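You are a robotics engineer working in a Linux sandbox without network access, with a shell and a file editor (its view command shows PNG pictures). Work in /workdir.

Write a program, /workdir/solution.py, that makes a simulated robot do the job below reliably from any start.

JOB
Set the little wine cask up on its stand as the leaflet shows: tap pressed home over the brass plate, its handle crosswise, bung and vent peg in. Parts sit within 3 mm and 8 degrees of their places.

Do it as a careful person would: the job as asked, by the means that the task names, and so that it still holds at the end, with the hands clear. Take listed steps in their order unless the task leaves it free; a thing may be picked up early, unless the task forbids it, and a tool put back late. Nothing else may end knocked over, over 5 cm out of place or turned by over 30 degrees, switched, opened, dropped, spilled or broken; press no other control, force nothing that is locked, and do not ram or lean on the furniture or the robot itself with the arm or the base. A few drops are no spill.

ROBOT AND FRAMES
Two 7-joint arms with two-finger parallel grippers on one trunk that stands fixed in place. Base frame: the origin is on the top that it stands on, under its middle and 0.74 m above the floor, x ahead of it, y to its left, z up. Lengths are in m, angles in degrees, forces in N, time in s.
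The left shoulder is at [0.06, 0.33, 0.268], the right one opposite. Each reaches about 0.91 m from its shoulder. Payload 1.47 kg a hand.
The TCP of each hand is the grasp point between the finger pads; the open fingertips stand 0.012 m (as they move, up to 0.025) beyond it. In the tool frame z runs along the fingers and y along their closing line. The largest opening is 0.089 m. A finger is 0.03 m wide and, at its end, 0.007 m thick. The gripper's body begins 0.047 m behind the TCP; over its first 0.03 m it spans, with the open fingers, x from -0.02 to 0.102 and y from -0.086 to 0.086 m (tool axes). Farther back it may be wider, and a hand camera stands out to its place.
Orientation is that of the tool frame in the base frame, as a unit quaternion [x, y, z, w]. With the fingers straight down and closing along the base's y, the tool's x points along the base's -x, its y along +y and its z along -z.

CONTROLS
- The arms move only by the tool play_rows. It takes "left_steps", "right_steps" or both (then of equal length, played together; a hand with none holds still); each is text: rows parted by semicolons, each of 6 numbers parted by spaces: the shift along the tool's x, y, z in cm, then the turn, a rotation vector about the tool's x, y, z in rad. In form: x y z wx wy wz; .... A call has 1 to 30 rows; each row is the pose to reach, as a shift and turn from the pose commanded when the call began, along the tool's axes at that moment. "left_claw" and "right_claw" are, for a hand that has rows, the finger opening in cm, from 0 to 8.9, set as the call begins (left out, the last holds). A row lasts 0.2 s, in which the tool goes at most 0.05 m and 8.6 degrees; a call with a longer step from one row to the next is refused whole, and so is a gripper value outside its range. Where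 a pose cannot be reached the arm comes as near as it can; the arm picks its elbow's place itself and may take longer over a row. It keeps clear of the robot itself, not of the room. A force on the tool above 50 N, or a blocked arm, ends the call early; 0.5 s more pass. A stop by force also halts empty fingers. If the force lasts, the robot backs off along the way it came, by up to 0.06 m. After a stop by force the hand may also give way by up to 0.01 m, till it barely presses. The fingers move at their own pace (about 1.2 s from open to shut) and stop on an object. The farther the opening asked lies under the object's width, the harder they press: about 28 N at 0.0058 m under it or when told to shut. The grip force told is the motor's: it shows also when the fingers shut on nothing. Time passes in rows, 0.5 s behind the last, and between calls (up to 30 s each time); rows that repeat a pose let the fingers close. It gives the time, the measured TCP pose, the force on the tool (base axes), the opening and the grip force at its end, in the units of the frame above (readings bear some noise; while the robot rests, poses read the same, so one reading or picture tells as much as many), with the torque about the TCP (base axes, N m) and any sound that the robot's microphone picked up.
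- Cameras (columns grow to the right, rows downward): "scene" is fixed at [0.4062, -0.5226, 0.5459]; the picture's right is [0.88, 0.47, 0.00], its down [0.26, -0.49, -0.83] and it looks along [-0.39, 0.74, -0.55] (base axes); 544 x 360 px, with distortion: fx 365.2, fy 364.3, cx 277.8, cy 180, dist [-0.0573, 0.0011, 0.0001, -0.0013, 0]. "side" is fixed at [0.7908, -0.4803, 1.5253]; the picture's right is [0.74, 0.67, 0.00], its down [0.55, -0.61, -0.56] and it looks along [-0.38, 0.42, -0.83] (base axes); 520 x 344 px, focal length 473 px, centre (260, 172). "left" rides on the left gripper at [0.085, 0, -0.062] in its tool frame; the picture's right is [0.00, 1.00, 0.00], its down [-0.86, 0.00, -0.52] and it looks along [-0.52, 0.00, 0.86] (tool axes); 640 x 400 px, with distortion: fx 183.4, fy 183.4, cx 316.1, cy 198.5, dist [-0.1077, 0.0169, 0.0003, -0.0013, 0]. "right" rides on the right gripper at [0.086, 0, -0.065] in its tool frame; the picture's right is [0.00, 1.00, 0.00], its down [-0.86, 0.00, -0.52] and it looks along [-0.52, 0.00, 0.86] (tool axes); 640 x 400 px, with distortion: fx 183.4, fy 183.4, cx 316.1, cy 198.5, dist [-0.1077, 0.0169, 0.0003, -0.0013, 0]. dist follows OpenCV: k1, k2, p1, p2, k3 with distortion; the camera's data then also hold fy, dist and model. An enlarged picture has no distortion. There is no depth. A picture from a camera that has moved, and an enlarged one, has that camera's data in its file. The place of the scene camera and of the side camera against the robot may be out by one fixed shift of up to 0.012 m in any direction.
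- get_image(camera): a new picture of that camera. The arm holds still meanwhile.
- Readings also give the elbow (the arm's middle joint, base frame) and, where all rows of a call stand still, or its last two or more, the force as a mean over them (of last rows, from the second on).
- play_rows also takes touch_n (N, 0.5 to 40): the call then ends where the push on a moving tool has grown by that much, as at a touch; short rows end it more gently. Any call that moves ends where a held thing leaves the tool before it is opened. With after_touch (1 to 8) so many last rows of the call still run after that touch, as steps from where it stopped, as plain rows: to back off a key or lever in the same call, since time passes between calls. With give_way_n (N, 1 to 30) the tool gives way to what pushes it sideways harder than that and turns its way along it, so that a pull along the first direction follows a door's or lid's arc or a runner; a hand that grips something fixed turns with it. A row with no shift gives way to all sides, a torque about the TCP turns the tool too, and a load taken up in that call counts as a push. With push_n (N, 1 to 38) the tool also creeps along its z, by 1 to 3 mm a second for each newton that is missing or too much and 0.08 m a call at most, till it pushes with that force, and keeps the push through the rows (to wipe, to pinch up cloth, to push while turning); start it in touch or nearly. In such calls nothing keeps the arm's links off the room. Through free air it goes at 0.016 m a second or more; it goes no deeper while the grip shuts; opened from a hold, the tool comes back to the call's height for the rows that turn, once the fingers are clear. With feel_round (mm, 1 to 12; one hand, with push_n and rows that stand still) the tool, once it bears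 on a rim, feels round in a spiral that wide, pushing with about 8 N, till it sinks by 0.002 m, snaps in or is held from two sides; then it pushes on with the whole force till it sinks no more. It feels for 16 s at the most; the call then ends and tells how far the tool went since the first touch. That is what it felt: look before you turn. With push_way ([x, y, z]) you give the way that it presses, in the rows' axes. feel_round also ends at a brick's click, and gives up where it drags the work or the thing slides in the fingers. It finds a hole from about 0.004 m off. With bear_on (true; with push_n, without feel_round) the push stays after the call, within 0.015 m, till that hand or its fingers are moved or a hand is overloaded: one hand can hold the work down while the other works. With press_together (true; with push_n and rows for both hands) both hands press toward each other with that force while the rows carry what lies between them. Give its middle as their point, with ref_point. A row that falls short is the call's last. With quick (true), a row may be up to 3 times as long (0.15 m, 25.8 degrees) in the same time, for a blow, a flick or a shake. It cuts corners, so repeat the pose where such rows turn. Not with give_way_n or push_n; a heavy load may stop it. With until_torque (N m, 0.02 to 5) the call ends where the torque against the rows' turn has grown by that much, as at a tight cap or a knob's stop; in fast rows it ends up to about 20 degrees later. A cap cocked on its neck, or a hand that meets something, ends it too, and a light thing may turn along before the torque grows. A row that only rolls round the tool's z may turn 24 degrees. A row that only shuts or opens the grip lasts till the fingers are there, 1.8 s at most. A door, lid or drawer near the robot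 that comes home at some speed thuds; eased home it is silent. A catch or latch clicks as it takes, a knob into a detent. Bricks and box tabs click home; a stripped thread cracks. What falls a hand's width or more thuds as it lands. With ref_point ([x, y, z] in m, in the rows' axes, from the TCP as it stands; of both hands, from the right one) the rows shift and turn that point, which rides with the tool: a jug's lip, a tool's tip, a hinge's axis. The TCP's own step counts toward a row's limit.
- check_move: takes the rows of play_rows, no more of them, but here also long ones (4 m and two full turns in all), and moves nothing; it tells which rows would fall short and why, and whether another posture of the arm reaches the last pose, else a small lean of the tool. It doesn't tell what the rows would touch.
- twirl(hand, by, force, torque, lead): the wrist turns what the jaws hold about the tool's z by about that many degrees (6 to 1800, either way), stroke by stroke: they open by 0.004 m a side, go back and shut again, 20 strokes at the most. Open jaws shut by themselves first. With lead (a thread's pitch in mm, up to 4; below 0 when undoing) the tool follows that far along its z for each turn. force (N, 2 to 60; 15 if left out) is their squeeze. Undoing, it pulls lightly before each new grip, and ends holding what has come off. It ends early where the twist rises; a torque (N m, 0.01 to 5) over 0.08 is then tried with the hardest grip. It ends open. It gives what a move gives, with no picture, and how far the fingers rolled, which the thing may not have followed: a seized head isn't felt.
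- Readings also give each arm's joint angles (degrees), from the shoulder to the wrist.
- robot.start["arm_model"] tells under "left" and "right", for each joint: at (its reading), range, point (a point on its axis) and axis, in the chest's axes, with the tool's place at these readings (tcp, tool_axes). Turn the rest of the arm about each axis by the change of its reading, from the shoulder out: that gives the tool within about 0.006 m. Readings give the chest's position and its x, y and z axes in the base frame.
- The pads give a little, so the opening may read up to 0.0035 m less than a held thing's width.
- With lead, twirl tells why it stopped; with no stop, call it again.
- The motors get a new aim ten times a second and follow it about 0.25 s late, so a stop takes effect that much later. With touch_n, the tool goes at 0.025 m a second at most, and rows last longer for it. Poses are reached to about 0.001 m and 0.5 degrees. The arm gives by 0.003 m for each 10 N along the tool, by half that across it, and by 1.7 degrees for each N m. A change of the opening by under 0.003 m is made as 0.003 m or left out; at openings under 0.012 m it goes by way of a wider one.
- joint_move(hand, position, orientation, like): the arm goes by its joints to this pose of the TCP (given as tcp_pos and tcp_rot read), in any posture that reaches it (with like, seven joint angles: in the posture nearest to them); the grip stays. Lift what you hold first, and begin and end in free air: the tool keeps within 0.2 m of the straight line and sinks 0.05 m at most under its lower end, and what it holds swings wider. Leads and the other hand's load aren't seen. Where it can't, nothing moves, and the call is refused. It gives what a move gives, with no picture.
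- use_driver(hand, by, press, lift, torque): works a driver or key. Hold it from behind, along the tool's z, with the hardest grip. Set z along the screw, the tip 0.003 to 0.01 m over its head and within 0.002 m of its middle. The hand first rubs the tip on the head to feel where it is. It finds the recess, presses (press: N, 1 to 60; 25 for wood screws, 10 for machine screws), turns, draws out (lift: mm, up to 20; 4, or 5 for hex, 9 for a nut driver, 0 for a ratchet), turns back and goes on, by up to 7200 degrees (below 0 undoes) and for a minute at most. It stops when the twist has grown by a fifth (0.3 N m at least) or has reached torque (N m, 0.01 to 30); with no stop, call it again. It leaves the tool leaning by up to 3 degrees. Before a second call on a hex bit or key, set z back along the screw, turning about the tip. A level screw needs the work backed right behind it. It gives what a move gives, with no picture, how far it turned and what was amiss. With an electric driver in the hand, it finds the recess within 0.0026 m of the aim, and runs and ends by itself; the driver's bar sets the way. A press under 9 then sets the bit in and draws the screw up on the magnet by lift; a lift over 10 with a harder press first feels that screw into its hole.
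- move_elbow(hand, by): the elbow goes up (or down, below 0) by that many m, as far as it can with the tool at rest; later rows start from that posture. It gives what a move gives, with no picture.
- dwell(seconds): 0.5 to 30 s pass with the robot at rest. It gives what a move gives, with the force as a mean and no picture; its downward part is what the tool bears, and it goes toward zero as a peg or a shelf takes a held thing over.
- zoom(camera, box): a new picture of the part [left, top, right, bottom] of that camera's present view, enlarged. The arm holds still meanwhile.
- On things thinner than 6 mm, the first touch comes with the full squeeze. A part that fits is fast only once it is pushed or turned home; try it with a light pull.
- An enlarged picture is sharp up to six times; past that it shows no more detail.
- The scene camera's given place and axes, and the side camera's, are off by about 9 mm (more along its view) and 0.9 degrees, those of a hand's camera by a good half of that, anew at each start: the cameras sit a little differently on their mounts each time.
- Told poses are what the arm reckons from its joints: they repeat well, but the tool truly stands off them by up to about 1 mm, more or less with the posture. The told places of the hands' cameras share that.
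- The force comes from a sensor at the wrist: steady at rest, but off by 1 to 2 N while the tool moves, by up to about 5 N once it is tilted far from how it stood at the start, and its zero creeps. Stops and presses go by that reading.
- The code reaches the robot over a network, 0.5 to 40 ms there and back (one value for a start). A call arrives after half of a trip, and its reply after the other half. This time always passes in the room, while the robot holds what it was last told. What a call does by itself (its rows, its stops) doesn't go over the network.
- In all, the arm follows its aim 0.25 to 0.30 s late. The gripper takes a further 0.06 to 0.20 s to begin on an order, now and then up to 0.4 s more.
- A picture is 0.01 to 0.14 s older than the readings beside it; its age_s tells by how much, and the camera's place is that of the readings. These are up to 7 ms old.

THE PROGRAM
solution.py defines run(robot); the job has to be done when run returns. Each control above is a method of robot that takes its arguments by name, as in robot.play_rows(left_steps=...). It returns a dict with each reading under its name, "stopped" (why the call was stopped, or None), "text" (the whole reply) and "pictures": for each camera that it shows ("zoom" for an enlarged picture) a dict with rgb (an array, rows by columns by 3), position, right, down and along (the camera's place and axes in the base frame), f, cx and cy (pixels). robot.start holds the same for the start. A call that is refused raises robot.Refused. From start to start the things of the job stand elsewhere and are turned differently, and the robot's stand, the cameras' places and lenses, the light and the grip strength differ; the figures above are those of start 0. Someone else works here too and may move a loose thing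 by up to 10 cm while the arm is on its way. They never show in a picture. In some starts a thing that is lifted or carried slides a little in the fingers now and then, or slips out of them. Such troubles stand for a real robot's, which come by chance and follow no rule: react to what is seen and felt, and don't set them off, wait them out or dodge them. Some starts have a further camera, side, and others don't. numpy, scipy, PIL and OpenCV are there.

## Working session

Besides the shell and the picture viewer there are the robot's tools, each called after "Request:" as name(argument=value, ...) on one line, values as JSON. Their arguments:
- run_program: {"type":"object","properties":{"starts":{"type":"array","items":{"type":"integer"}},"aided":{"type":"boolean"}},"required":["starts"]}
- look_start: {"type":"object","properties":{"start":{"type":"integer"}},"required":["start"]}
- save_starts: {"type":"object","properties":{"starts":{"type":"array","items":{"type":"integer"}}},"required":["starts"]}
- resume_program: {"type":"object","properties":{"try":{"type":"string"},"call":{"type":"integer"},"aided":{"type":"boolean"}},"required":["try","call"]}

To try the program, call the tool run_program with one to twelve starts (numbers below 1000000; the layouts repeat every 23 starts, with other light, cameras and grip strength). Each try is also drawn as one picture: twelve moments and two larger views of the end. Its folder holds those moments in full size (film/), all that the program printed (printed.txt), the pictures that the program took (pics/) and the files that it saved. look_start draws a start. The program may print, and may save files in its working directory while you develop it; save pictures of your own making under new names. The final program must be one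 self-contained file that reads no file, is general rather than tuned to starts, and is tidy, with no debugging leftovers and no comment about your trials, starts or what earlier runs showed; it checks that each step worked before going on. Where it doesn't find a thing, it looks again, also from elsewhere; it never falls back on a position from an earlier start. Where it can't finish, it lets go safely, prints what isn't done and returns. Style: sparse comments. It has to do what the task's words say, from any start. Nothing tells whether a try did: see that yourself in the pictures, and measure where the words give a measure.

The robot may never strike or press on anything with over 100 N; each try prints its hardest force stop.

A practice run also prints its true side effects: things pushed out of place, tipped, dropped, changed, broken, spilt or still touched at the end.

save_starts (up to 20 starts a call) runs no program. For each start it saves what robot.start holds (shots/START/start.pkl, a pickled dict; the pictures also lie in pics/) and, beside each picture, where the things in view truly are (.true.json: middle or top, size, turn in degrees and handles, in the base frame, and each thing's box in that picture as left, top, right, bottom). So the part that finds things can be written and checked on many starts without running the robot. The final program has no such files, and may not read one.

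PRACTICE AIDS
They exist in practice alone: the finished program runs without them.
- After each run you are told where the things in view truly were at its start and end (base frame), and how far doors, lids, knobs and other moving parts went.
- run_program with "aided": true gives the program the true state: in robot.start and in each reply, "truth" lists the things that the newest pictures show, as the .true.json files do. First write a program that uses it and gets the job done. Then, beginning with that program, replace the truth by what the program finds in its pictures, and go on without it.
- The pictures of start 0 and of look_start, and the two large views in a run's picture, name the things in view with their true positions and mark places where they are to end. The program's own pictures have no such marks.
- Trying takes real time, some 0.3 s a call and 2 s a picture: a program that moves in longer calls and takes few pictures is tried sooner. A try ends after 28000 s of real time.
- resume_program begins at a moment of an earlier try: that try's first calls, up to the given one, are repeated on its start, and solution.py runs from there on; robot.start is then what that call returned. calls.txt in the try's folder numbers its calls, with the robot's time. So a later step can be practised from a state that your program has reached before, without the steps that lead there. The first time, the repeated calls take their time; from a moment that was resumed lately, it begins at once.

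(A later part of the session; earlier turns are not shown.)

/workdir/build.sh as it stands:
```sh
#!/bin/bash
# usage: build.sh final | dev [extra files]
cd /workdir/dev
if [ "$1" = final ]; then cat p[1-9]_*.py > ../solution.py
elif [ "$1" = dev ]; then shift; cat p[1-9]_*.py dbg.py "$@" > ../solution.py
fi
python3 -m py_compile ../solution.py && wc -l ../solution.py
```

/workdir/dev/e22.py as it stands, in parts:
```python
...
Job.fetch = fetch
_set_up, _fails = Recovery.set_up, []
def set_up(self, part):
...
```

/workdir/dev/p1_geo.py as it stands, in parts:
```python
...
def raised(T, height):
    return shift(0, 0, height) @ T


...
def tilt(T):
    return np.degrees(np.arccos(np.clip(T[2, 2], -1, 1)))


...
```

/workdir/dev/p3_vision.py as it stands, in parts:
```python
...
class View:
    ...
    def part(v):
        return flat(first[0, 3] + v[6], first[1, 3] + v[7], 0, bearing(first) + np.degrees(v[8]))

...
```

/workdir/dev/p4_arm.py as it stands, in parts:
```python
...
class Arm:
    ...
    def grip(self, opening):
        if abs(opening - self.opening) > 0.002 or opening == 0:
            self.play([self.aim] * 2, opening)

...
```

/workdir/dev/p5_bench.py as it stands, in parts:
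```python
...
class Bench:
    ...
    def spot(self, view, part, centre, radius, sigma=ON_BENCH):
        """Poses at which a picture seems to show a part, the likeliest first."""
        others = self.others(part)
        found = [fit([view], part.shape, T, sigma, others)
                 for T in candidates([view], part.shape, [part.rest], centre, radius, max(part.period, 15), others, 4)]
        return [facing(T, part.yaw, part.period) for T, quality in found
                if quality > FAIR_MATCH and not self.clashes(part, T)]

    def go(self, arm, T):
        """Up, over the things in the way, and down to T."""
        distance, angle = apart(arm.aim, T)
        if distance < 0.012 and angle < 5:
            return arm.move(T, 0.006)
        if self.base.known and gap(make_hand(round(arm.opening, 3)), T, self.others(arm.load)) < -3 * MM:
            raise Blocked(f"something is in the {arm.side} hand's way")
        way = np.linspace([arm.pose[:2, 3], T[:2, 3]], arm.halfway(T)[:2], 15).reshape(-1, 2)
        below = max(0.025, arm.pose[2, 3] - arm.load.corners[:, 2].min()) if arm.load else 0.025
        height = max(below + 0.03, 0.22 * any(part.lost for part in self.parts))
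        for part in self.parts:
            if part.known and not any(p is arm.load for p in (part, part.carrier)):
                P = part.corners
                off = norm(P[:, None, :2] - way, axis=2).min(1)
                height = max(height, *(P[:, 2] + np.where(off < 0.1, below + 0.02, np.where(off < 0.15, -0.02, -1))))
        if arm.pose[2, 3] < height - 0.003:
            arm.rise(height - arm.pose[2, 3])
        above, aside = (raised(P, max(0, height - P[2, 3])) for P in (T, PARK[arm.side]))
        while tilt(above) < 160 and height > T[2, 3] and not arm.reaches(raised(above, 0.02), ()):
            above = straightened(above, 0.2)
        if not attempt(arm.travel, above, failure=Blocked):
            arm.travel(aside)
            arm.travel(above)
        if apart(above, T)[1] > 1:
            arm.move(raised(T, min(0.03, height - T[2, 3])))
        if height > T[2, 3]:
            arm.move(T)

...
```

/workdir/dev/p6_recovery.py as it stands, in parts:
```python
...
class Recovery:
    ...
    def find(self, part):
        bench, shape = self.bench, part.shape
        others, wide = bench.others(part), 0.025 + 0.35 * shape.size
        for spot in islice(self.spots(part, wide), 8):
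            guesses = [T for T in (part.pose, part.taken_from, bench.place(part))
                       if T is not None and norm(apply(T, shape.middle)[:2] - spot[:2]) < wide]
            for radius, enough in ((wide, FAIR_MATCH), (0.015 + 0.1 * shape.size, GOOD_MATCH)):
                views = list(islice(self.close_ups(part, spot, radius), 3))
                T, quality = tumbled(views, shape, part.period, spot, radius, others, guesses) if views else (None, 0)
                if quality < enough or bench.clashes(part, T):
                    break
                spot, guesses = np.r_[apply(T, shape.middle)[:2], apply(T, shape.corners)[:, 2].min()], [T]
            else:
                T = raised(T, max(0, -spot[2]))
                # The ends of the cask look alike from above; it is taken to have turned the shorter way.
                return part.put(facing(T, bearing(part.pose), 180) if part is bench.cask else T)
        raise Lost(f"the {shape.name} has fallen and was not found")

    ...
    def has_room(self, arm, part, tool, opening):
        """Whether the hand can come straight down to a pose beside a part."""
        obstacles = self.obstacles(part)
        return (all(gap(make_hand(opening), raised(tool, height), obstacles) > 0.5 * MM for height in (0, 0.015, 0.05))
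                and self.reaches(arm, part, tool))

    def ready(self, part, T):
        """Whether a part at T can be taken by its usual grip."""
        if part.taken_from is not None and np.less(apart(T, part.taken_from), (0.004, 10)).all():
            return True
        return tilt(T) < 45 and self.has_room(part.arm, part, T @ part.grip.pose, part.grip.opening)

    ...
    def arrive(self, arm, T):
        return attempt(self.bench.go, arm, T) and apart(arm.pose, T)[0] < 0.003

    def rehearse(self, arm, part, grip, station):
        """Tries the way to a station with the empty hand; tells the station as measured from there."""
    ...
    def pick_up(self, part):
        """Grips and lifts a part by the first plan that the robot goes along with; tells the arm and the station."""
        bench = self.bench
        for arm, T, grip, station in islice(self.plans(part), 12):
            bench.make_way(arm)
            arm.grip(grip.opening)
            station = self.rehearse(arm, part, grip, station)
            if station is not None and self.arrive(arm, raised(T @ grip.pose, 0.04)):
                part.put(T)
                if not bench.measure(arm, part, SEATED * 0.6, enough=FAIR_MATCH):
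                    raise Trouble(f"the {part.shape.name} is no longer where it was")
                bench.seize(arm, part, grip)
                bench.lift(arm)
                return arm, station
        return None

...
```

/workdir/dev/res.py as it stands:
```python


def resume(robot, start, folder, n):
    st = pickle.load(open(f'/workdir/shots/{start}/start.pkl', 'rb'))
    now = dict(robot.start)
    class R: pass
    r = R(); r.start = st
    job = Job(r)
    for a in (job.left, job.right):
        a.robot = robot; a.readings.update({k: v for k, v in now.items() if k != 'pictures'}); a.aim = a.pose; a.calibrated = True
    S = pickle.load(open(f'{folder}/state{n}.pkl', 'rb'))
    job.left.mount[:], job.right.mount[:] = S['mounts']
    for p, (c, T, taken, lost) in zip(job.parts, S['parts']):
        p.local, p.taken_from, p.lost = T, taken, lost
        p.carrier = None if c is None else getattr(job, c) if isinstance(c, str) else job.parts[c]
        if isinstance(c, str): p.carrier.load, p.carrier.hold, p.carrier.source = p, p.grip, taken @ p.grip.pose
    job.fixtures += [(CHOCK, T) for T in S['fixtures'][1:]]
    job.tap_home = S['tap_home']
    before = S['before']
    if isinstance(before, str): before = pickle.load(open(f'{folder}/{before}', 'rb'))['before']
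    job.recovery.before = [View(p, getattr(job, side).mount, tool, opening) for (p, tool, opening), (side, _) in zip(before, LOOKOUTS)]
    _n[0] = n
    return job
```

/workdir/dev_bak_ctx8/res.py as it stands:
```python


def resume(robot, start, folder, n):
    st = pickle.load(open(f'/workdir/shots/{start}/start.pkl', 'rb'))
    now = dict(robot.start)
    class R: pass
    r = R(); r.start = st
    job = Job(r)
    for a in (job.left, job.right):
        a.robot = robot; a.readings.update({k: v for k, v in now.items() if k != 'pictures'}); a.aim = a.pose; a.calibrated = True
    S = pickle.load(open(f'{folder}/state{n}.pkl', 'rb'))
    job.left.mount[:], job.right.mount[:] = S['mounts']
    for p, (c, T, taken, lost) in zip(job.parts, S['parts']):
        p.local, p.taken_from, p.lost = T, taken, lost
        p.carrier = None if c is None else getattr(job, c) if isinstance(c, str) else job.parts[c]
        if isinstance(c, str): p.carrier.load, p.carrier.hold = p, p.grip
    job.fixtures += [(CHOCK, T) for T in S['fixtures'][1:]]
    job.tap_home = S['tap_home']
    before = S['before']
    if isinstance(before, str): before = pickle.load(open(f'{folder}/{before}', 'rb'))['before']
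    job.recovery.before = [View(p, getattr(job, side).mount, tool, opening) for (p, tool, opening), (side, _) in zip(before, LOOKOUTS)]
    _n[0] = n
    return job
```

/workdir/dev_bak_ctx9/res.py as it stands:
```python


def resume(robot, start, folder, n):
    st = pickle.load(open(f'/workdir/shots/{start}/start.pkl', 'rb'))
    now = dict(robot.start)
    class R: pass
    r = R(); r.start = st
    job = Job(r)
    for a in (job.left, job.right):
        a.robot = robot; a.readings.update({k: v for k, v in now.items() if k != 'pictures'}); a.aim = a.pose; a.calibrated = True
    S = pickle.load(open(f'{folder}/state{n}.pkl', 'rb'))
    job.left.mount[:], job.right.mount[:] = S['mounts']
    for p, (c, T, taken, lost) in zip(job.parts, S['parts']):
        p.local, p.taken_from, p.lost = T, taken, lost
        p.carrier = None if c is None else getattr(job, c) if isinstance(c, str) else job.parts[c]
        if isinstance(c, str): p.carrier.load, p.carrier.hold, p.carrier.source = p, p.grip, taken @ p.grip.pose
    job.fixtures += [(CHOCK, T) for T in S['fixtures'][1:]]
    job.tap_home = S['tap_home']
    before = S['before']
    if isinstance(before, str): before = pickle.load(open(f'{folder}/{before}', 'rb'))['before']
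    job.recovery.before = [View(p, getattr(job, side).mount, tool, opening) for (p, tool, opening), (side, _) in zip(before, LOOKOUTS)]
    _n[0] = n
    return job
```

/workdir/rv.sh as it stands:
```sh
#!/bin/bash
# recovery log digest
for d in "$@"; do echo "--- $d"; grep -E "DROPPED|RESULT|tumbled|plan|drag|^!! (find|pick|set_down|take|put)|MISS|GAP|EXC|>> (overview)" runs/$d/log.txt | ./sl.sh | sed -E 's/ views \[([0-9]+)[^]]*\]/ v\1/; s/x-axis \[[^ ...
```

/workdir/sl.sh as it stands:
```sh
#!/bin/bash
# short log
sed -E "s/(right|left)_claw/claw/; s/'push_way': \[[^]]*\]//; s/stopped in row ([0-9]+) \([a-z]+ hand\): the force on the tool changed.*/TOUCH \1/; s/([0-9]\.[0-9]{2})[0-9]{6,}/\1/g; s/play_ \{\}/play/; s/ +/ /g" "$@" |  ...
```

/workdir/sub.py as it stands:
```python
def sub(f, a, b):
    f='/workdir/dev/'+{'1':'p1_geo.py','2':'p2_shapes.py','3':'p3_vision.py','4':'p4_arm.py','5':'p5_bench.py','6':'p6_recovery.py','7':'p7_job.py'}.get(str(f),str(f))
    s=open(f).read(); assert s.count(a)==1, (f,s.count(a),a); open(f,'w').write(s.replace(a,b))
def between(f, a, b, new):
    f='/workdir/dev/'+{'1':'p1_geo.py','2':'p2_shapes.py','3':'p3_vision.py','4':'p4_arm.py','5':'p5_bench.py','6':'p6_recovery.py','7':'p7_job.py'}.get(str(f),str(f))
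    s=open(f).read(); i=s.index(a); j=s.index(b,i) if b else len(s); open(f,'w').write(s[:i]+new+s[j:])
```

```bash
cd /workdir; cat > /tmp/ed.py <<'E'
import sys; sys.path.insert(0,'/workdir')
from sub import *
sub(6,'''        return tilt(T) < 45 and self.has_room(part.arm, part, T @ part.grip.pose, part.grip.opening)''','''        return tilt(T) < 45 and self.has_room(part.arm, part, raised(T @ part.grip.pose, 0.002), part.grip.opening)''')
sub(6,'''                T = raised(T, max(0, -spot[2]))
''','')
sub(6,'''            station = self.rehearse(arm, part, grip, station)
            if station is not None and self.arrive(arm, raised(T @ grip.pose, 0.04)):
''','''            over = raised(T @ grip.pose, 0.04)
            station = self.rehearse(arm, part, grip, station) if self.arrive(arm, over) else None
            if station is not None and self.arrive(arm, over):
''')
sub(5,'0.22 * any(part.lost','0.24 * any(part.lost')
E
python3 /tmp/ed.py; awk '/#25[5-9] /{f=1} /#350 /{f=0} f' runs/033_start6/log.txt | ./sl.sh | grep -E "joint|EXC|plan|see|MISS|#(259|26[0-3]|31[4-9]|3[2-4][0-9]) " | sed -E 's/ M \[[^]]*\]//' | cut -c1-165 | head -70
```

```text
 #259 t=468.4 l play (226.3 377.1 220.1 | yaw 80.11 tilt 163.88) F [ 0. -0.2 -0.6] op 18.2/27N 
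 EXC #260 left joint_move (233.0 258.4 219.2 | yaw 82.25 tilt 166.48) the tap left the fingers | stopped (left hand): the held thing left the tool; the commanded pos
 #261 t=471.1 r play (226.6 -20.4 100.9 | yaw -86.27 tilt 170.09) F [-0.4 0.3 0.3] op 64.4/0N 
 #262 t=472.6 r play (226.6 -20.1 200.4 | yaw -86.26 tilt 170.17) F [-0.4 0. 0.3] op 64.4/0N 
== after set_tap #262 saddle [-0.15 -0.33 -0.04 | -0.09 0.05 -0.08] saddle [-0.08 -0.95 0.20 | -0.18 0.03 0.06] rail [-0.16 -0.47 -0.81 | -0.02 0.31 0.30] cask [-1.1
 #263 t=474.3 l joint {} (266.4 429.9 234.9 | yaw 84.75 tilt 168.55) F [-0.3 0. 0. ] op 0.0/23N [ 47. -36. -58. 132. 160. -70. -93.]
 #264 t=475.7 l joint {} (300.0 600.6 249.9 | yaw 89.84 tilt 179.89) F [ 0.1 0. -0.2] op 0.0/22N [ 67. -31. -90. 107. 148. -76. -105.]
 #266 t=478.9 r joint {} (221.6 79.7 240.8 | yaw 3.67 tilt 179.84) F [-0.4 -0.1 0.3] op 64.4/0N [ 34. -7. 33. 121. 4. 65. 61.]
 see v267 cask (220.8 80.2 103.9 | yaw 93.75 tilt 0.13) m 0.85 moved [0.95 0.64 -0.22 | 0.16 -0.02 0.18] fit151
 see v268 base (219.1 105.1 -0.0 | yaw 93.83 tilt 0.22) m 0.89 moved [0.07 -0.07 -0.03 | -0.02 0.02 0.00] fit152
 #269 t=481.4 r joint {} (330.2 -149.1 249.8 | yaw -0.11 tilt 179.89) F [-0.2 0. 0. ] op 64.4/0N [ 18. -30. 13. 141. 7. 69. 27.]
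 #271 t=485.4 r joint {} (266.6 37.7 237.6 | yaw 1.64 tilt 176.88) F [ 0. 0. -0.1] op 59.7/0N [ 27. -10. 33. 124. 3. 66. 57.]
 #272 t=486.8 r joint {} (202.7 227.3 224.1 | yaw 0.11 tilt 179.89) F [-0.3 -0.1 0. ] op 59.7/0N [ 55. 22. 25. 90. -10. 70. 82.]
 #276 t=493.1 r joint {} (232.5 197.7 223.8 | yaw 90.16 tilt 179.89) F [-0.1 0. 0.2] op 59.7/0N [ 47. 18. 28. 97. -9. 67. -12.]
 #280 t=500.1 r joint {} (232.7 257.9 224.1 | yaw -90.16 tilt 179.84) F [-0.3 0.1 0.1] op 59.7/0N [ 61. 30. 17. 78. -9. 73. 169.]
 #284 t=520.6 r joint {} (196.8 216.6 220.4 | yaw -90.16 tilt 179.74) F [-0.1 0.1 0. ] op 59.7/0N [ 64. 19. 14. 95. -5. 67. 169.]
 #288 t=525.8 r joint {} (166.9 186.9 237.2 | yaw 0.11 tilt 179.89) F [-0.3 -0.3 0.1] op 59.7/0N [ 51. 12. 30. 102. -7. 68. 83.]
 #290 t=528.4 r joint {} (197.4 156.6 236.7 | yaw 90.00 tilt 180.00) F [-0.2 0. 0.1] op 59.7/0N [ 40. 8. 36. 108. -5. 66. -12.]
 #293 t=545.6 r joint {} (169.9 -120.3 280.1 | yaw -0.23 tilt 179.74) F [-0.2 -0.1 0. ] op 0.0/23N [ 44. -51. 12. 147. 10. 83. 51.]
 #296 t=548.5 r joint {} (190.0 140.5 280.2 | yaw 0.11 tilt 179.77) F [ 0. -0.1 0.2] op 0.0/23N [ 39. 2. 36. 106. -1. 72. 75.]
 #298 t=550.4 r joint {} (330.6 -150.4 250.4 | yaw -0.11 tilt 179.77) F [-0.3 -0.1 0. ] op 0.0/22N [ 18. -30. 13. 141. 7. 69. 27.]
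 #300 t=557.3 l joint {} (170.5 520.0 279.9 | yaw -0.11 tilt 179.74) F [ 0. 0. -0.6] op 0.0/23N [ 10. -36. -43. 131. 156. -78. 158.]
 #302 t=565.3 l joint {} (300.1 600.4 249.7 | yaw 90.08 tilt 179.84) F [-0.3 0.1 -0.2] op 0.0/23N [ 67. -31. -91. 107. 148. -76. -105.]
 #304 t=569.4 r joint {} (244.2 9.2 241.0 | yaw 0.41 tilt 175.89) F [0. 0. 0.] op 60.1/0N [ 31. -17. 29. 130. 5. 68. 57.]
 #305 t=570.7 r joint {} (155.5 168.5 230.3 | yaw -0.11 tilt 179.74) F [-0.4 -0.2 0.3] op 60.1/0N [ 45. 9. 36. 108. -6. 66. 84.]
 #307 t=574.2 r joint {} (186.2 138.9 230.3 | yaw 90.16 tilt 179.89) F [-0.2 0.2 0.2] op 60.1/0N [ 36. 4. 40. 113. -3. 64. -13.]
 #309 t=577.5 r joint {} (206.8 189.8 231.1 | yaw -135.08 tilt 179.84) F [ 0.1 -0.2 0.2] op 60.1/0N [ 45. 16. 32. 100. -9. 68. -145.]
 #311 t=599.9 r joint {} (152.2 162.4 224.1 | yaw 0.23 tilt 180.00) F [0.2 0.3 0.2] op 60.1/0N [ 47. 7. 34. 110. -5. 64. 83.]
 #314 t=602.2 r play (151.8 161.9 224.5 | yaw 0.34 tilt 180.00) F [0.1 0. 0.1] op 60.1/0N 
 #315 t=605.0 r joint {} (182.1 131.5 250.7 | yaw 89.84 tilt 179.84) F [ 0.1 0.1 -0.2] op 60.1/0N [ 40. 1. 35. 112. -0. 67. -14.]
 #317 t=608.4 r joint {} (203.5 183.5 251.5 | yaw -134.97 tilt 179.74) F [-0.1 0.1 0.1] op 60.1/0N [ 45. 13. 33. 99. -7. 70. -145.]
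 plan left part (189.5 141.2 29.9 | yaw -95.64 tilt 92.11) tool (194.2 180.5 52.3 | yaw 85.57 tilt 150.44) w 18 station (332.6 160.0 9.0 | yaw -90.00 tilt 90.00) too
 #319 t=637.8 r joint {} (266.3 16.0 250.8 | yaw 113.50 tilt 176.20) F [0.1 0.1 0.2] op 60.1/0N [ 30. -14. 29. 125. 4. 69. -57.]
 #320 t=640.2 r joint {} (329.6 -149.9 250.0 | yaw 0.00 tilt 180.00) F [0.2 0.4 0.3] op 60.1/0N [ 18. -31. 14. 141. 7. 69. 27.]
 #321 t=641.5 l play_ {'claw': 2.80} (300.3 599.9 249.8 | yaw 90.08 tilt 179.84) F [-0.3 -0.2 -0.1] op 28.1/0N 
 #322 t=643.0 l joint {} (316.0 399.9 234.5 | yaw 88.00 tilt 164.59) F [-0.6 -0.5 -0.2] op 28.1/0N [ 59. -37. -62. 129. 160. -65. -83.]
 #323 t=644.5 l joint {} (332.4 199.4 220.0 | yaw 90.05 tilt 150.00) F [-0.1 -0.2 0. ] op 28.1/0N [ 97. -45. -67. 131. 161. -54. -50.]
 #324 t=646.4 l play (332.8 199.4 85.1 | yaw 90.12 tilt 149.75) F [-0.2 -0.1 0. ] op 28.1/0N 
 #325 t=648.4 l play (331.9 200.1 224.2 | yaw 90.05 tilt 150.00) F [-0.5 -0.4 -0.3] op 28.1/0N 
 #326 t=649.7 l joint {} (193.9 180.7 223.6 | yaw 85.61 tilt 150.74) F [-0.3 -0.5 0.2] op 28.1/0N [ 87. -55. -40. 150. 165. -55. -34.]
 #327 t=651.6 l play (193.8 180.2 92.0 | yaw 85.59 tilt 150.62) F [-0.3 -0.4 -0.2] op 28.1/0N 
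 see v328 tap (189.9 141.3 29.3 | yaw -95.36 tilt 91.47) m 0.85 moved [-0.13 0.54 0.46 | 0.64 -0.26 -0.39] fit217
 #329 t=652.7 l play (194.3 180.5 71.5 | yaw 85.65 tilt 149.97) F [-0.2 -0.2 -0.4] op 28.1/0N 
 #330 t=654.2 l play_ {'touch_n': 5} (194.1 181.0 51.4 | yaw 85.65 tilt 149.97) F [-0.7 -0.1 0. ] op 28.1/0N 
 #331 t=655.8 l play_ {'claw': 0} (194.0 181.0 51.4 | yaw 85.65 tilt 149.97) F [-0.8 -0.2 0.1] op 18.2/28N 
 #332 t=658.1 l play_ {'touch_n': 15} (194.0 181.3 76.2 | yaw 85.58 tilt 150.22) F [-0.5 -0.4 -2.4] op 18.2/28N 
 #333 t=660.2 l play (193.8 181.3 230.5 | yaw 85.65 tilt 150.12) F [-0.6 -0.4 -0.5] op 18.2/28N 
 #334 t=662.3 l joint {} (332.0 200.2 230.4 | yaw 90.16 tilt 149.74) F [-0.3 -0.4 -1.2] op 18.2/28N [ 97. -45. -66. 130. 161. -55. -49.]
 #335 t=665.4 l play (332.9 199.6 61.0 | yaw 89.82 tilt 150.00) F [-0.6 -0.2 -0.6] op 18.2/28N 
 see v336 held tap (332.8 163.5 24.0 | yaw -89.80 tilt 89.80) m 0.73 moved [-3.80 14.96 -0.03 | 0.10 -0.29 25.81] fit218
 #337 t=667.7 l play_ {'touch_n': 4} (333.3 208.2 42.7 | yaw 89.36 tilt 124.15) F [-0.1 -0.6 -0.5] op 18.2/28N 
 see v338 held tap (333.1 159.5 25.1 | yaw -90.22 tilt 89.81) m 0.79 moved [0.05 0.07 0.04 | -0.03 0.16 -0.15] fit225
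 #339 t=668.9 l play (332.8 207.7 38.4 | yaw 89.45 tilt 126.07) F [ 0.2 -4.2 11.9] op 18.2/28N 
 #340 t=670.1 l play (333.3 207.6 37.7 | yaw 89.70 tilt 126.62) F [-1.5 -4.4 14.6] op 18.2/28N 
 #341 t=671.2 l play (332.8 207.7 38.2 | yaw 89.39 tilt 126.36) F [ 0. -4.1 12.8] op 18.2/28N 
 #342 t=673.5 l play_ {'claw': 2.80} (332.9 207.8 38.0 | yaw 89.33 tilt 126.47) F [-0.6 -0.4 0. ] op 27.7/0N 
 #343 t=675.5 l play (332.8 210.4 84.3 | yaw 89.75 tilt 124.15) F [-0.5 -0.5 -0.2] op 27.7/0N 
 #344 t=677.4 l play (332.8 216.3 220.5 | yaw 89.81 tilt 124.26) F [-0.5 -0.6 -0.3] op 27.7/0N 
 #345 t=678.7 l joint {} (316.8 408.6 235.7 | yaw 87.65 tilt 151.57) F [-0.9 -0.4 -0.1] op 27.7/0N [ 64. -50. -70. 126. 160. -68. -84.]
 #346 t=679.9 l joint {} (308.2 504.5 243.4 | yaw 89.39 tilt 164.58) F [-0.4 -0.3 -0.4] op 27.7/0N [ 61. -39. -78. 116. 156. -74. -97.]
 #347 t=680.9 l joint {} (300.5 600.9 250.6 | yaw 89.84 tilt 179.89) F [-0.5 -0.2 -0.5] op 27.7/0N [ 67. -31. -90. 106. 148. -76. -105.]
 #348 t=682.5 r joint {} (220.0 80.7 241.0 | yaw 3.55 tilt 179.84) F [0. 0.3 0. ] op 60.1/0N [ 32. -7. 35. 121. 4. 65. 62.]
 MISS v349 cask (223.2 72.4 104.8 | yaw 94.02 tilt 1.67) m 0.40 moved [-7.92 -1.94 0.85 | 0.01 -1.79 0.27] fit226
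```

```bash
cd /workdir; sed -i 's/len(_fails) > 1: raise SystemError(.abort.)/len(_fails) > 3: raise Abort/; s/^_set_up, _fails = Recovery.set_up, \[\]/_set_up, _fails = Recovery.set_up, []\nclass Abort(Exception): pass/' dev/e22.py; cat >> dev/e22.py <<'E'
_run2 = run
def run(robot):
    try: _run2(robot)
    except Abort: print('ABORTED')
E
echo '{"parts":["tap","handle","bung","peg"],"count":2,"transit":0.4}' > dev/which.json; ./build.sh dev res.py e22.py
```

```text
2075 ../solution.py
```

Request:
run_program(starts=[0,1,5,9,13,17], aided=true)

```text
start 0: the program ran to its end; ended at 319 s after 223 calls; force stops 0; side effects: none; picture: runs/034_start0/film.png
truly, at the start (base frame, m): cask stand base middle [0.208, 0.118, 0.01], turned 80.0 degrees; cask saddle middle [0.16, -0.12, 0.034], turned 90.0 degrees; cask saddle middle [0.09, -0.12, 0.034], turned 90.0 degrees; notched rail middle [0.278, -0.101, 0.01], turned 78.0 degrees; little wine cask middle [0.01, 0.15, 0.07], turned 180.0 degrees; tap handle middle [0.175, 0.42, 0.02], turned -180.0 degrees; wooden bung middle [0.175, 0.475, 0.018], turned 90.0 degrees; vent peg middle [0.175, 0.525, 0.019], turned 90.0 degrees; brass tap middle [0.175, 0.345, 0.022], turned -180.0 degrees
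truly, at the end (base frame, m): cask stand base middle [0.208, 0.118, 0.01], turned 80.0 degrees; cask saddle middle [0.21, 0.134, 0.039], turned 170.0 degrees; cask saddle middle [0.196, 0.054, 0.039], turned 170.0 degrees; notched rail middle [0.203, 0.094, 0.037], turned 80.0 degrees; little wine cask middle [0.203, 0.094, 0.116], turned 170.0 degrees; tap handle middle [0.175, 0.42, 0.02], turned -180.0 degrees; wooden bung middle [0.175, 0.475, 0.018], turned 90.0 degrees; vent peg middle [0.175, 0.525, 0.019], turned 90.0 degrees; brass tap middle [0.16, 0.309, 0.02], turned 57.0 degrees; leaflet middle [-0.2, 0.161, 0.133], turned 82.0 degrees
tap pressed home: staged drop
ABORTED

start 1: the program ran to its end; ended at 2224 s after 1154 calls; force stops 0; side effects: none; picture: runs/034_start1/film.png
truly, at the start (base frame, m): cask stand base middle [0.199, 0.127, 0.01], turned 115.0 degrees; cask saddle middle [0.16, -0.12, 0.034], turned 90.0 degrees; cask saddle middle [0.09, -0.12, 0.034], turned 90.0 degrees; notched rail middle [0.242, -0.106, 0.01], turned 80.0 degrees; little wine cask middle [0.01, 0.15, 0.07], turned 180.0 degrees; tap handle middle [0.175, 0.42, 0.02], turned -180.0 degrees; wooden bung middle [0.175, 0.475, 0.018], turned 90.0 degrees; vent peg middle [0.175, 0.525, 0.019], turned 90.0 degrees; brass tap middle [0.175, 0.345, 0.022], turned -180.0 degrees
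truly, at the end (base frame, m): cask stand base middle [0.23, 0.127, 0.01], turned 115.0 degrees; cask saddle middle [0.223, 0.141, 0.039], turned -155.0 degrees; cask saddle middle [0.258, 0.069, 0.039], turned -154.0 degrees; notched rail middle [0.24, 0.105, 0.037], turned 116.0 degrees; little wine cask middle [0.24, 0.105, 0.116], turned -154.0 degrees; tap handle middle [0.199, 0.191, 0.098], turned -153.0 degrees; wooden bung middle [0.236, 0.397, 0.013], turned 89.0 degrees; vent peg middle [0.175, 0.525, 0.019], turned 90.0 degrees; brass tap middle [0.207, 0.173, 0.075], turned -154.0 degrees
rail in the saddles: the rail left the fingers
handle in the tap: staged drop
bung in: staged drop
bung in: the left arm refused: it found no way there; nothing moved
bung in: the left arm refused: it found no way there; nothing moved
bung in: the bung is no longer where it was
ABORTED

start 5: the program ran to its end; ended at 1127 s after 535 calls; force stops 0; side effects: none; picture: runs/034_start5/film.png
truly, at the start (base frame, m): cask stand base middle [0.228, 0.136, 0.01], turned 78.0 degrees; cask saddle middle [0.21, -0.12, 0.034], turned 90.0 degrees; cask saddle middle [0.14, -0.12, 0.034], turned 90.0 degrees; notched rail middle [0.335, -0.137, 0.01], turned 78.0 degrees; little wine cask middle [0.06, 0.15, 0.07], turned 180.0 degrees; tap handle middle [0.225, 0.42, 0.02], turned -180.0 degrees; wooden bung middle [0.225, 0.475, 0.018], turned 90.0 degrees; vent peg middle [0.225, 0.525, 0.019], turned 90.0 degrees; brass tap middle [0.225, 0.345, 0.022], turned -180.0 degrees
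truly, at the end (base frame, m): cask stand base middle [0.228, 0.136, 0.01], turned 78.0 degrees; cask saddle middle [0.231, 0.151, 0.039], turned 168.0 degrees; cask saddle middle [0.215, 0.072, 0.039], turned 168.0 degrees; notched rail middle [0.223, 0.112, 0.037], turned 78.0 degrees; little wine cask middle [0.223, 0.112, 0.116], turned 168.0 degrees; tap handle middle [0.179, 0.296, 0.007], turned -16.0 degrees; wooden bung middle [0.225, 0.475, 0.018], turned 90.0 degrees; vent peg middle [0.225, 0.525, 0.019], turned 90.0 degrees; brass tap middle [0.238, 0.186, 0.075], turned 168.0 degrees; leaflet middle [-0.19, 0.252, 0.133], turned 86.0 degrees
handle in the tap: staged drop
ABORTED

start 9: the program ran to its end; ended at 1478 s after 777 calls; force stops 0; side effects: none; picture: runs/034_start9/film.png
truly, at the start (base frame, m): cask stand base middle [0.267, 0.157, 0.01], turned 85.0 degrees; cask saddle middle [0.21, -0.12, 0.034], turned 90.0 degrees; cask saddle middle [0.14, -0.12, 0.034], turned 90.0 degrees; notched rail middle [0.293, -0.164, 0.01], turned 63.0 degrees; little wine cask middle [0.06, 0.15, 0.07], turned -180.0 degrees; tap handle middle [0.225, 0.42, 0.02], turned -180.0 degrees; wooden bung middle [0.225, 0.475, 0.018], turned 90.0 degrees; vent peg middle [0.225, 0.525, 0.019], turned 90.0 degrees; brass tap middle [0.225, 0.345, 0.022], turned -180.0 degrees
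truly, at the end (base frame, m): cask stand base middle [0.268, 0.159, 0.01], turned 85.0 degrees; cask saddle middle [0.27, 0.174, 0.039], turned 175.0 degrees; cask saddle middle [0.261, 0.094, 0.039], turned 175.0 degrees; notched rail middle [0.265, 0.134, 0.037], turned 84.0 degrees; little wine cask middle [0.266, 0.135, 0.115], turned 174.0 degrees; tap handle middle [0.276, 0.231, 0.099], turned 174.0 degrees; wooden bung middle [0.278, 0.58, 0.012], turned 54.0 degrees; vent peg middle [0.225, 0.525, 0.019], turned 90.0 degrees; brass tap middle [0.274, 0.211, 0.075], turned 174.0 degrees
tap pressed home: staged drop
bung in: staged drop
ABORTED

start 13: the program ran to its end; ended at 1751 s after 913 calls; force stops 0; side effects: none; picture: runs/034_start13/film.png
truly, at the start (base frame, m): cask stand base middle [0.225, 0.113, 0.01], turned 75.0 degrees; cask saddle middle [0.21, -0.12, 0.034], turned 90.0 degrees; cask saddle middle [0.14, -0.12, 0.034], turned 90.0 degrees; notched rail middle [0.255, -0.114, 0.01], turned 104.0 degrees; little wine cask middle [0.06, 0.15, 0.07], turned -180.0 degrees; tap handle middle [0.225, 0.42, 0.02], turned -180.0 degrees; wooden bung middle [0.225, 0.475, 0.018], turned 90.0 degrees; vent peg middle [0.225, 0.525, 0.019], turned 90.0 degrees; brass tap middle [0.225, 0.345, 0.022], turned -180.0 degrees
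truly, at the end (base frame, m): cask stand base middle [0.226, 0.112, 0.01], turned 76.0 degrees; cask saddle middle [0.23, 0.127, 0.039], turned 166.0 degrees; cask saddle middle [0.211, 0.049, 0.039], turned 166.0 degrees; notched rail middle [0.22, 0.088, 0.037], turned 76.0 degrees; little wine cask middle [0.221, 0.089, 0.116], turned 166.0 degrees; tap handle middle [0.244, 0.182, 0.098], turned -13.0 degrees; wooden bung middle [0.221, 0.088, 0.155], turned 76.0 degrees; vent peg middle [0.221, 0.088, 0.169], turned 78.0 degrees; brass tap middle [0.239, 0.162, 0.075], turned 166.0 degrees
rail in the saddles: the rail does not sit right
tap pressed home: staged drop
tap pressed home: the fingers did not close square on the tap
handle in the tap: staged drop

start 17: the program ran to its end; ended at 1198 s after 713 calls; force stops 0; side effects: tcask peg on the floor; picture: runs/034_start17/film.png
truly, at the start (base frame, m): cask stand base middle [0.253, 0.151, 0.01], turned 75.0 degrees; cask saddle middle [0.21, -0.12, 0.034], turned 90.0 degrees; cask saddle middle [0.14, -0.12, 0.034], turned 90.0 degrees; notched rail middle [0.306, -0.095, 0.01], turned 108.0 degrees; little wine cask middle [0.06, 0.15, 0.07], turned 180.0 degrees; tap handle middle [0.225, 0.42, 0.02], turned -180.0 degrees; wooden bung middle [0.225, 0.475, 0.018], turned 90.0 degrees; vent peg middle [0.225, 0.525, 0.019], turned 90.0 degrees; brass tap middle [0.225, 0.345, 0.022], turned -180.0 degrees
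truly, at the end (base frame, m): cask stand base middle [0.253, 0.151, 0.01], turned 75.0 degrees; cask saddle middle [0.257, 0.166, 0.039], turned 165.0 degrees; cask saddle middle [0.236, 0.088, 0.039], turned 165.0 degrees; notched rail middle [0.247, 0.127, 0.037], turned 75.0 degrees; little wine cask middle [0.246, 0.127, 0.116], turned 165.0 degrees; tap handle middle [0.272, 0.219, 0.098], turned 165.0 degrees; wooden bung middle [0.246, 0.126, 0.155], turned 75.0 degrees; brass tap middle [0.266, 0.2, 0.075], turned 165.0 degrees; leaflet middle [-0.157, 0.257, 0.133], turned 89.0 degrees
handle in the tap: staged drop
vent peg in: staged drop
vent peg in: the vent peg is no longer where it was
ABORTED
```

```bash
cd /workdir; ./rv.sh 034_start0 034_start5 034_start17 | cut -c1-135; ./rv.sh 034_start1 034_start9 | awk '/^---/{f=0; print} /DROPPED bung/{f=1} f' | cut -c1-135
```

```text
--- 034_start0
>> overview #49
>> overview #154
DROPPED tap above (178 363 105 84 3) #191
 tumbled tap v203 spot [176 343 17] r 45 -> (142 320 12 147 173) m87 15.2s
 tumbled tap v215 spot [160 309 -0] r 21 -> (143 320 12 147 173) m86 14.3s
 no more plans 3.8s
>> drag tap #223
!! drag the tap lies out of reach
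RESULT fail tap calls 193-223 the tap lies out of reach
--- 034_start5
 MISS v034 rack (189 -119 0 -89 0) m39 moved [-0 -11 0 -0 0 0] fit23
>> overview #53
>> overview #157
DROPPED handle transit (229 380 81 77 3) #245
 tumbled handle v254 spot [229 380 17] r 38 -> (232 360 12 96 51) m55 18.5s
>> overview #262
 tumbled handle v280 spot [176 289 0 ] r 38 -> (171 297 7 125 102) m87 17.9s
 tumbled handle v292 spot [170 299 -0] r 19 -> (171 297 7 126 102) m84 14.1s
 no more plans 15.0s
>> drag handle #300
 tumbled handle v323 spot [170 299 0 ] r 38 -> (163 291 7 91 102) m81 17.6s
 tumbled handle v335 spot [163 293 -0] r 19 -> (163 291 7 91 102) m80 15.7s
 no more plans 16.9s
>> drag handle #343
 tumbled handle v365 spot [163 293 0 ] r 38 -> (163 292 8 85 102) m81 19.0s
 tumbled handle v377 spot [163 294 0] r 19 -> (163 292 8 84 102) m82 15.3s
 no more plans 19.5s
>> drag handle #385
 tumbled handle v407 spot [163 294 0 ] r 38 -> (163 294 7 77 102) m80 16.7s
 tumbled handle v419 spot [163 296 0 ] r 19 -> (163 294 7 77 102) m81 13.4s
 no more plans 15.8s
>> drag handle #427
 tumbled handle v449 spot [163 296 0 ] r 38 -> (181 298 7 79 102) m81 20.0s
 tumbled handle v467 spot [181 300 -0] r 19 -> (181 298 7 79 102) m86 14.0s
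 no more plans 18.3s
>> drag handle #475
 EXC #497 left joint_move (202 322 240 -134 179) REFUSED
 tumbled handle v496 spot [181 300 0 ] r 38 -> (177 291 7 81 102) m87 19.2s
 tumbled handle v515 spot [177 293 -0] r 19 -> (177 291 7 80 102) m86 15.8s
 no more plans 15.5s
>> drag handle #523
RESULT fail handle calls 245-534 the handle could not be stood up
--- 034_start17
>> overview #51
>> overview #159
DROPPED handle above (217 420 79 92 4) #258
 tumbled handle v267 spot [217 419 17] r 38 -> (216 420 33 92 0) m86 21.1s
 tumbled handle v279 spot [216 420 17] r 19 -> (216 420 34 92 1) m82 15.3s
RESULT ok handle calls 258-290
DROPPED vent peg above (220 524 57 83 4) #394
 tumbled vent peg v403 spot [220 524 16] r 36 -> (205 554 9 5 88) m49 5.2s
>> overview #411
 tumbled vent peg v427 spot [226 474 0 ] r 36 -> (222 478 16 38 31) m39 3.9s
 tumbled vent peg v439 spot [276 536 0 ] r 36 -> (286 536 5 -85 88) m83 6.5s
 tumbled vent peg v451 spot [285 536 -0 ] r 18 -> (286 536 5 -85 87) m81 5.4s
 plan left part (286 536 5 4 87) tool (268 534 27 -175 177) w 13 station (283 540 6 135 90) tool (302 540 27 -0 175) 56.4s
 MISS v471 vent peg (286 538 5 4 87) m19 moved [0 2 -0 -0 -0 0] fit239
!! pick_up the vent peg is no longer where it was
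RESULT fail vent peg calls 394-471 the vent peg is no longer where it was
 tumbled vent peg v480 spot [285 536 0 ] r 36 -> (242 537 11 -176 90) m50 5.4s
>> overview #488
 tumbled vent peg v504 spot [345 555 0 ] r 36 -> (357 557 5 -71 87) m78 5.5s
 tumbled vent peg v516 spot [356 556 -0] r 18 -> (358 557 5 -71 87) m75 5.1s
 plan left part (358 557 5 -161 87) tool (346 553 30 18 137) w 13 station (246 127 176 -14 0) tool (223 133 188 165 134) 16.1s
 tumbled vent peg v610 spot [244 126 166] r 36 -> (242 113 185 -57 156) m43 5.6s
>> overview #614
 tumbled vent peg v628 spot [226 476 0 ] r 36 -> (228 480 14 -33 23) m36 6.3s
 tumbled vent peg v640 spot [223 363 0 ] r 36 -> (218 339 7 -89 84) m41 5.5s
 tumbled vent peg v652 spot [224 420 0 ] r 36 -> (242 391 7 -2 89) m15 5.5s
 tumbled vent peg v667 spot [ -2 -50 0 ] r 36 -> (32 -85 14 -42 136) m30 6.0s
 tumbled vent peg v681 spot [201 327 0 ] r 36 -> (223 339 25 85 63) m52 5.4s
 tumbled vent peg v693 spot [224 339 17] r 18 -> (227 342 10 -84 49) m31 4.7s
 tumbled vent peg v705 spot [119 321 0 ] r 36 -> (124 321 25 0 58) m34 6.5s
!! find the vent peg has fallen and was not found
RESULT fail vent peg calls 471-713 the vent peg has fallen and was not found
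--- 034_start1
DROPPED bung above (175 477 73 89 2) #409
 tumbled bung v418 spot [175 477 16] r 34 -> (187 448 29 -12 65) m88 5.5s
 tumbled bung v430 spot [187 448 17] r 18 -> (186 448 28 -12 65) m81 5.9s
 plan left part (186 448 28 76 65) tool (187 451 45 -103 175) w 26 station (235 440 13 135 90) tool (239 440 29 -0 160) 11.1s
 EXC #444 left joint_move (212 445 240 -53 107) REFUSED
 EXC #460 left joint_move (187 451 240 -103 175) REFUSED
 EXC #462 left joint_move (284 559 248 148 149) REFUSED
!! set_down REFUSED
RESULT fail bung calls 409-462 REFUSED
 tumbled bung v478 spot [186 448 17] r 34 -> (186 448 29 76 65) m84 7.3s
 tumbled bung v490 spot [186 449 17] r 18 -> (186 448 29 76 65) m86 5.5s
 plan left part (186 448 29 77 65) tool (187 452 46 -102 175) w 26 station (235 440 13 135 90) tool (239 440 29 -0 160) 9.4s
 EXC #503 left joint_move (187 452 240 -102 175) REFUSED
 EXC #516 left joint_move (186 452 240 -102 175) REFUSED
 EXC #518 left joint_move (285 559 247 148 150) REFUSED
!! set_down REFUSED
RESULT fail bung calls 469-518 REFUSED
 tumbled bung v534 spot [186 448 17] r 34 -> (187 456 29 -12 90) m82 7.2s
 tumbled bung v546 spot [187 456 16] r 18 -> (188 455 29 -13 89) m85 6.1s
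 plan left part (188 455 29 76 89) tool (185 446 45 -103 179) w 26 station (235 460 13 135 90) tool (245 460 28 -0 180) 11.7s
 tumbled bung v595 spot [235 460 0 ] r 34 -> (235 461 12 89 90) m94 6.7s
 tumbled bung v607 spot [235 461 -0] r 18 -> (234 461 11 89 90) m92 5.9s
 plan left part (234 461 11 -0 90) tool (238 461 27 179 179) w 26 station (235 460 13 135 90) tool (239 460 28 -180 180) 51.1s
 tumbled bung v650 spot [234 459 0 ] r 34 -> (236 459 13 90 89) m93 7.1s
 tumbled bung v662 spot [236 459 0] r 18 -> (236 459 13 90 90) m95 6.1s
 plan left part (236 459 13 0 90) tool (240 459 28 -179 179) w 26 station (235 460 13 135 90) tool (239 460 28 -180 180) 49.7s
 tumbled bung v704 spot [235 460 0 ] r 34 -> (235 458 12 89 90) m94 5.5s
 tumbled bung v716 spot [234 458 -0] r 18 -> (235 458 12 89 90) m93 4.9s
 plan left part (235 458 12 -0 90) tool (233 458 28 179 179) w 26 station (235 460 13 135 90) tool (233 460 28 -180 180) 49.8s
 tumbled bung v758 spot [234 460 0 ] r 34 -> (235 459 12 49 90) m93 7.8s
 tumbled bung v770 spot [235 459 -0 ] r 18 -> (235 459 12 89 90) m92 6.7s
 plan left part (235 459 12 -0 90) tool (234 459 28 -0 179) w 26 station (235 460 13 135 90) tool (233 460 28 -0 180) 47.6s
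 MISS v785 bung (231 460 15 -0 91) m18 moved [3 -0 -4 0 -0 0] fit484
!! pick_up the bung is no longer where it was
RESULT fail bung calls 525-785 the bung is no longer where it was
 tumbled bung v794 spot [235 459 0 ] r 34 -> (238 417 16 -90 90) m30 8.0s
>> overview #802
 tumbled bung v818 spot [235 378 0 ] r 34 -> (235 395 12 95 89) m90 8.0s
 tumbled bung v830 spot [235 395 -0] r 18 -> (236 395 13 96 90) m94 6.7s
 plan left part (236 395 13 6 90) tool (234 394 28 -173 179) w 26 station (235 400 13 135 90) tool (233 400 28 -180 180) 57.3s
 tumbled bung v878 spot [234 399 0 ] r 34 -> (236 397 12 89 90) m95 7.9s
 tumbled bung v890 spot [235 397 -0 ] r 18 -> (235 396 12 89 90) m94 7.3s
 plan left part (235 396 12 -0 90) tool (244 396 28 -0 175) w 26 station (235 400 13 135 90) tool (244 400 29 -0 175) 55.9s
 tumbled bung v932 spot [235 400 0 ] r 34 -> (235 402 12 89 90) m92 8.5s
 tumbled bung v944 spot [234 402 -1] r 18 -> (235 402 13 90 90) m96 6.3s
 plan left part (235 402 13 0 90) tool (239 402 29 0 179) w 26 station (235 400 13 135 90) tool (239 400 28 -0 180) 59.0s
 tumbled bung v986 spot [234 400 0 ] r 34 -> (235 400 12 89 90) m94 7.4s
 tumbled bung v998 spot [234 400 -0] r 18 -> (235 400 13 89 90) m96 6.4s
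 plan left part (235 400 13 -0 90) tool (239 400 28 179 179) w 26 station (235 400 13 135 90) tool (239 400 28 -180 180) 51.7s
 tumbled bung v1040 spot [235 399 0 ] r 34 -> (235 398 12 -0 90) m94 6.2s
 tumbled bung v1052 spot [235 398 -0] r 18 -> (236 398 13 89 90) m95 4.7s
 plan left part (236 398 13 -0 90) tool (234 398 29 -0 179) w 26 station (235 400 13 135 90) tool (233 400 28 -0 180) 44.3s
 tumbled bung v1094 spot [235 399 0 ] r 34 -> (235 400 12 -12 90) m96 7.5s
 tumbled bung v1106 spot [234 400 -1] r 18 -> (234 400 11 89 90) m92 6.2s
 plan left part (234 400 11 -0 90) tool (238 400 27 179 179) w 26 station (235 400 13 135 90) tool (239 400 28 -180 180) 55.6s
RESULT fail bung calls 785-1139 the bung could not be stood up
--- 034_start9
DROPPED bung above (229 480 49 89 8) #407
 tumbled bung v416 spot [229 480 17] r 34 -> (196 506 9 -88 58) m30 6.8s
>> overview #424
 tumbled bung v440 spot [178 502 0 ] r 34 -> (177 502 12 -2 179) m89 7.8s
 tumbled bung v452 spot [177 502 0] r 18 -> (177 502 12 47 179) m88 5.7s
 plan left part (177 502 12 -44 179) tool (184 495 41 135 125) w 16 station (285 580 21 135 90) tool (256 580 30 -180 145) 11.8s
 tumbled bung v510 spot [284 580 0 ] r 34 -> (281 582 12 83 89) m94 7.0s
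 tumbled bung v522 spot [281 582 -0] r 18 -> (281 582 12 83 89) m93 5.9s
 plan left part (281 582 12 173 89) tool (291 581 28 173 179) w 26 station (285 580 13 135 90) tool (295 580 28 -180 180) 52.4s
 tumbled bung v570 spot [284 580 0 ] r 34 -> (284 581 12 89 89) m92 7.5s
 tumbled bung v582 spot [284 581 -0] r 18 -> (285 581 13 89 89) m92 6.3s
 plan left part (285 581 13 179 89) tool (292 581 28 -0 179) w 26 station (285 580 13 135 90) tool (293 580 28 -0 180) 51.0s
 tumbled bung v624 spot [284 580 0 ] r 34 -> (284 579 11 -165 89) m88 7.8s
 tumbled bung v636 spot [284 579 -1] r 18 -> (284 580 12 89 90) m93 6.2s
 plan left part (284 580 12 -0 90) tool (283 580 28 -0 179) w 26 station (285 580 13 135 90) tool (283 580 28 -0 180) 47.5s
 tumbled bung v678 spot [284 580 0 ] r 34 -> (284 580 13 90 89) m94 8.2s
 tumbled bung v690 spot [284 580 -0] r 18 -> (284 580 12 89 89) m94 6.1s
 plan left part (284 580 12 179 89) tool (298 580 28 -0 179) w 26 station (285 580 13 135 90) tool (299 580 28 -0 180) 48.9s
 tumbled bung v732 spot [284 580 0 ] r 34 -> (284 580 13 90 90) m91 8.2s
 tumbled bung v744 spot [283 580 0] r 18 -> (284 580 12 90 90) m94 6.6s
 plan left part (284 580 12 0 90) tool (294 580 28 -179 179) w 26 station (285 580 13 135 90) tool (295 580 28 -180 180) 51.4s
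RESULT fail bung calls 407-777 the bung could not be stood up
```

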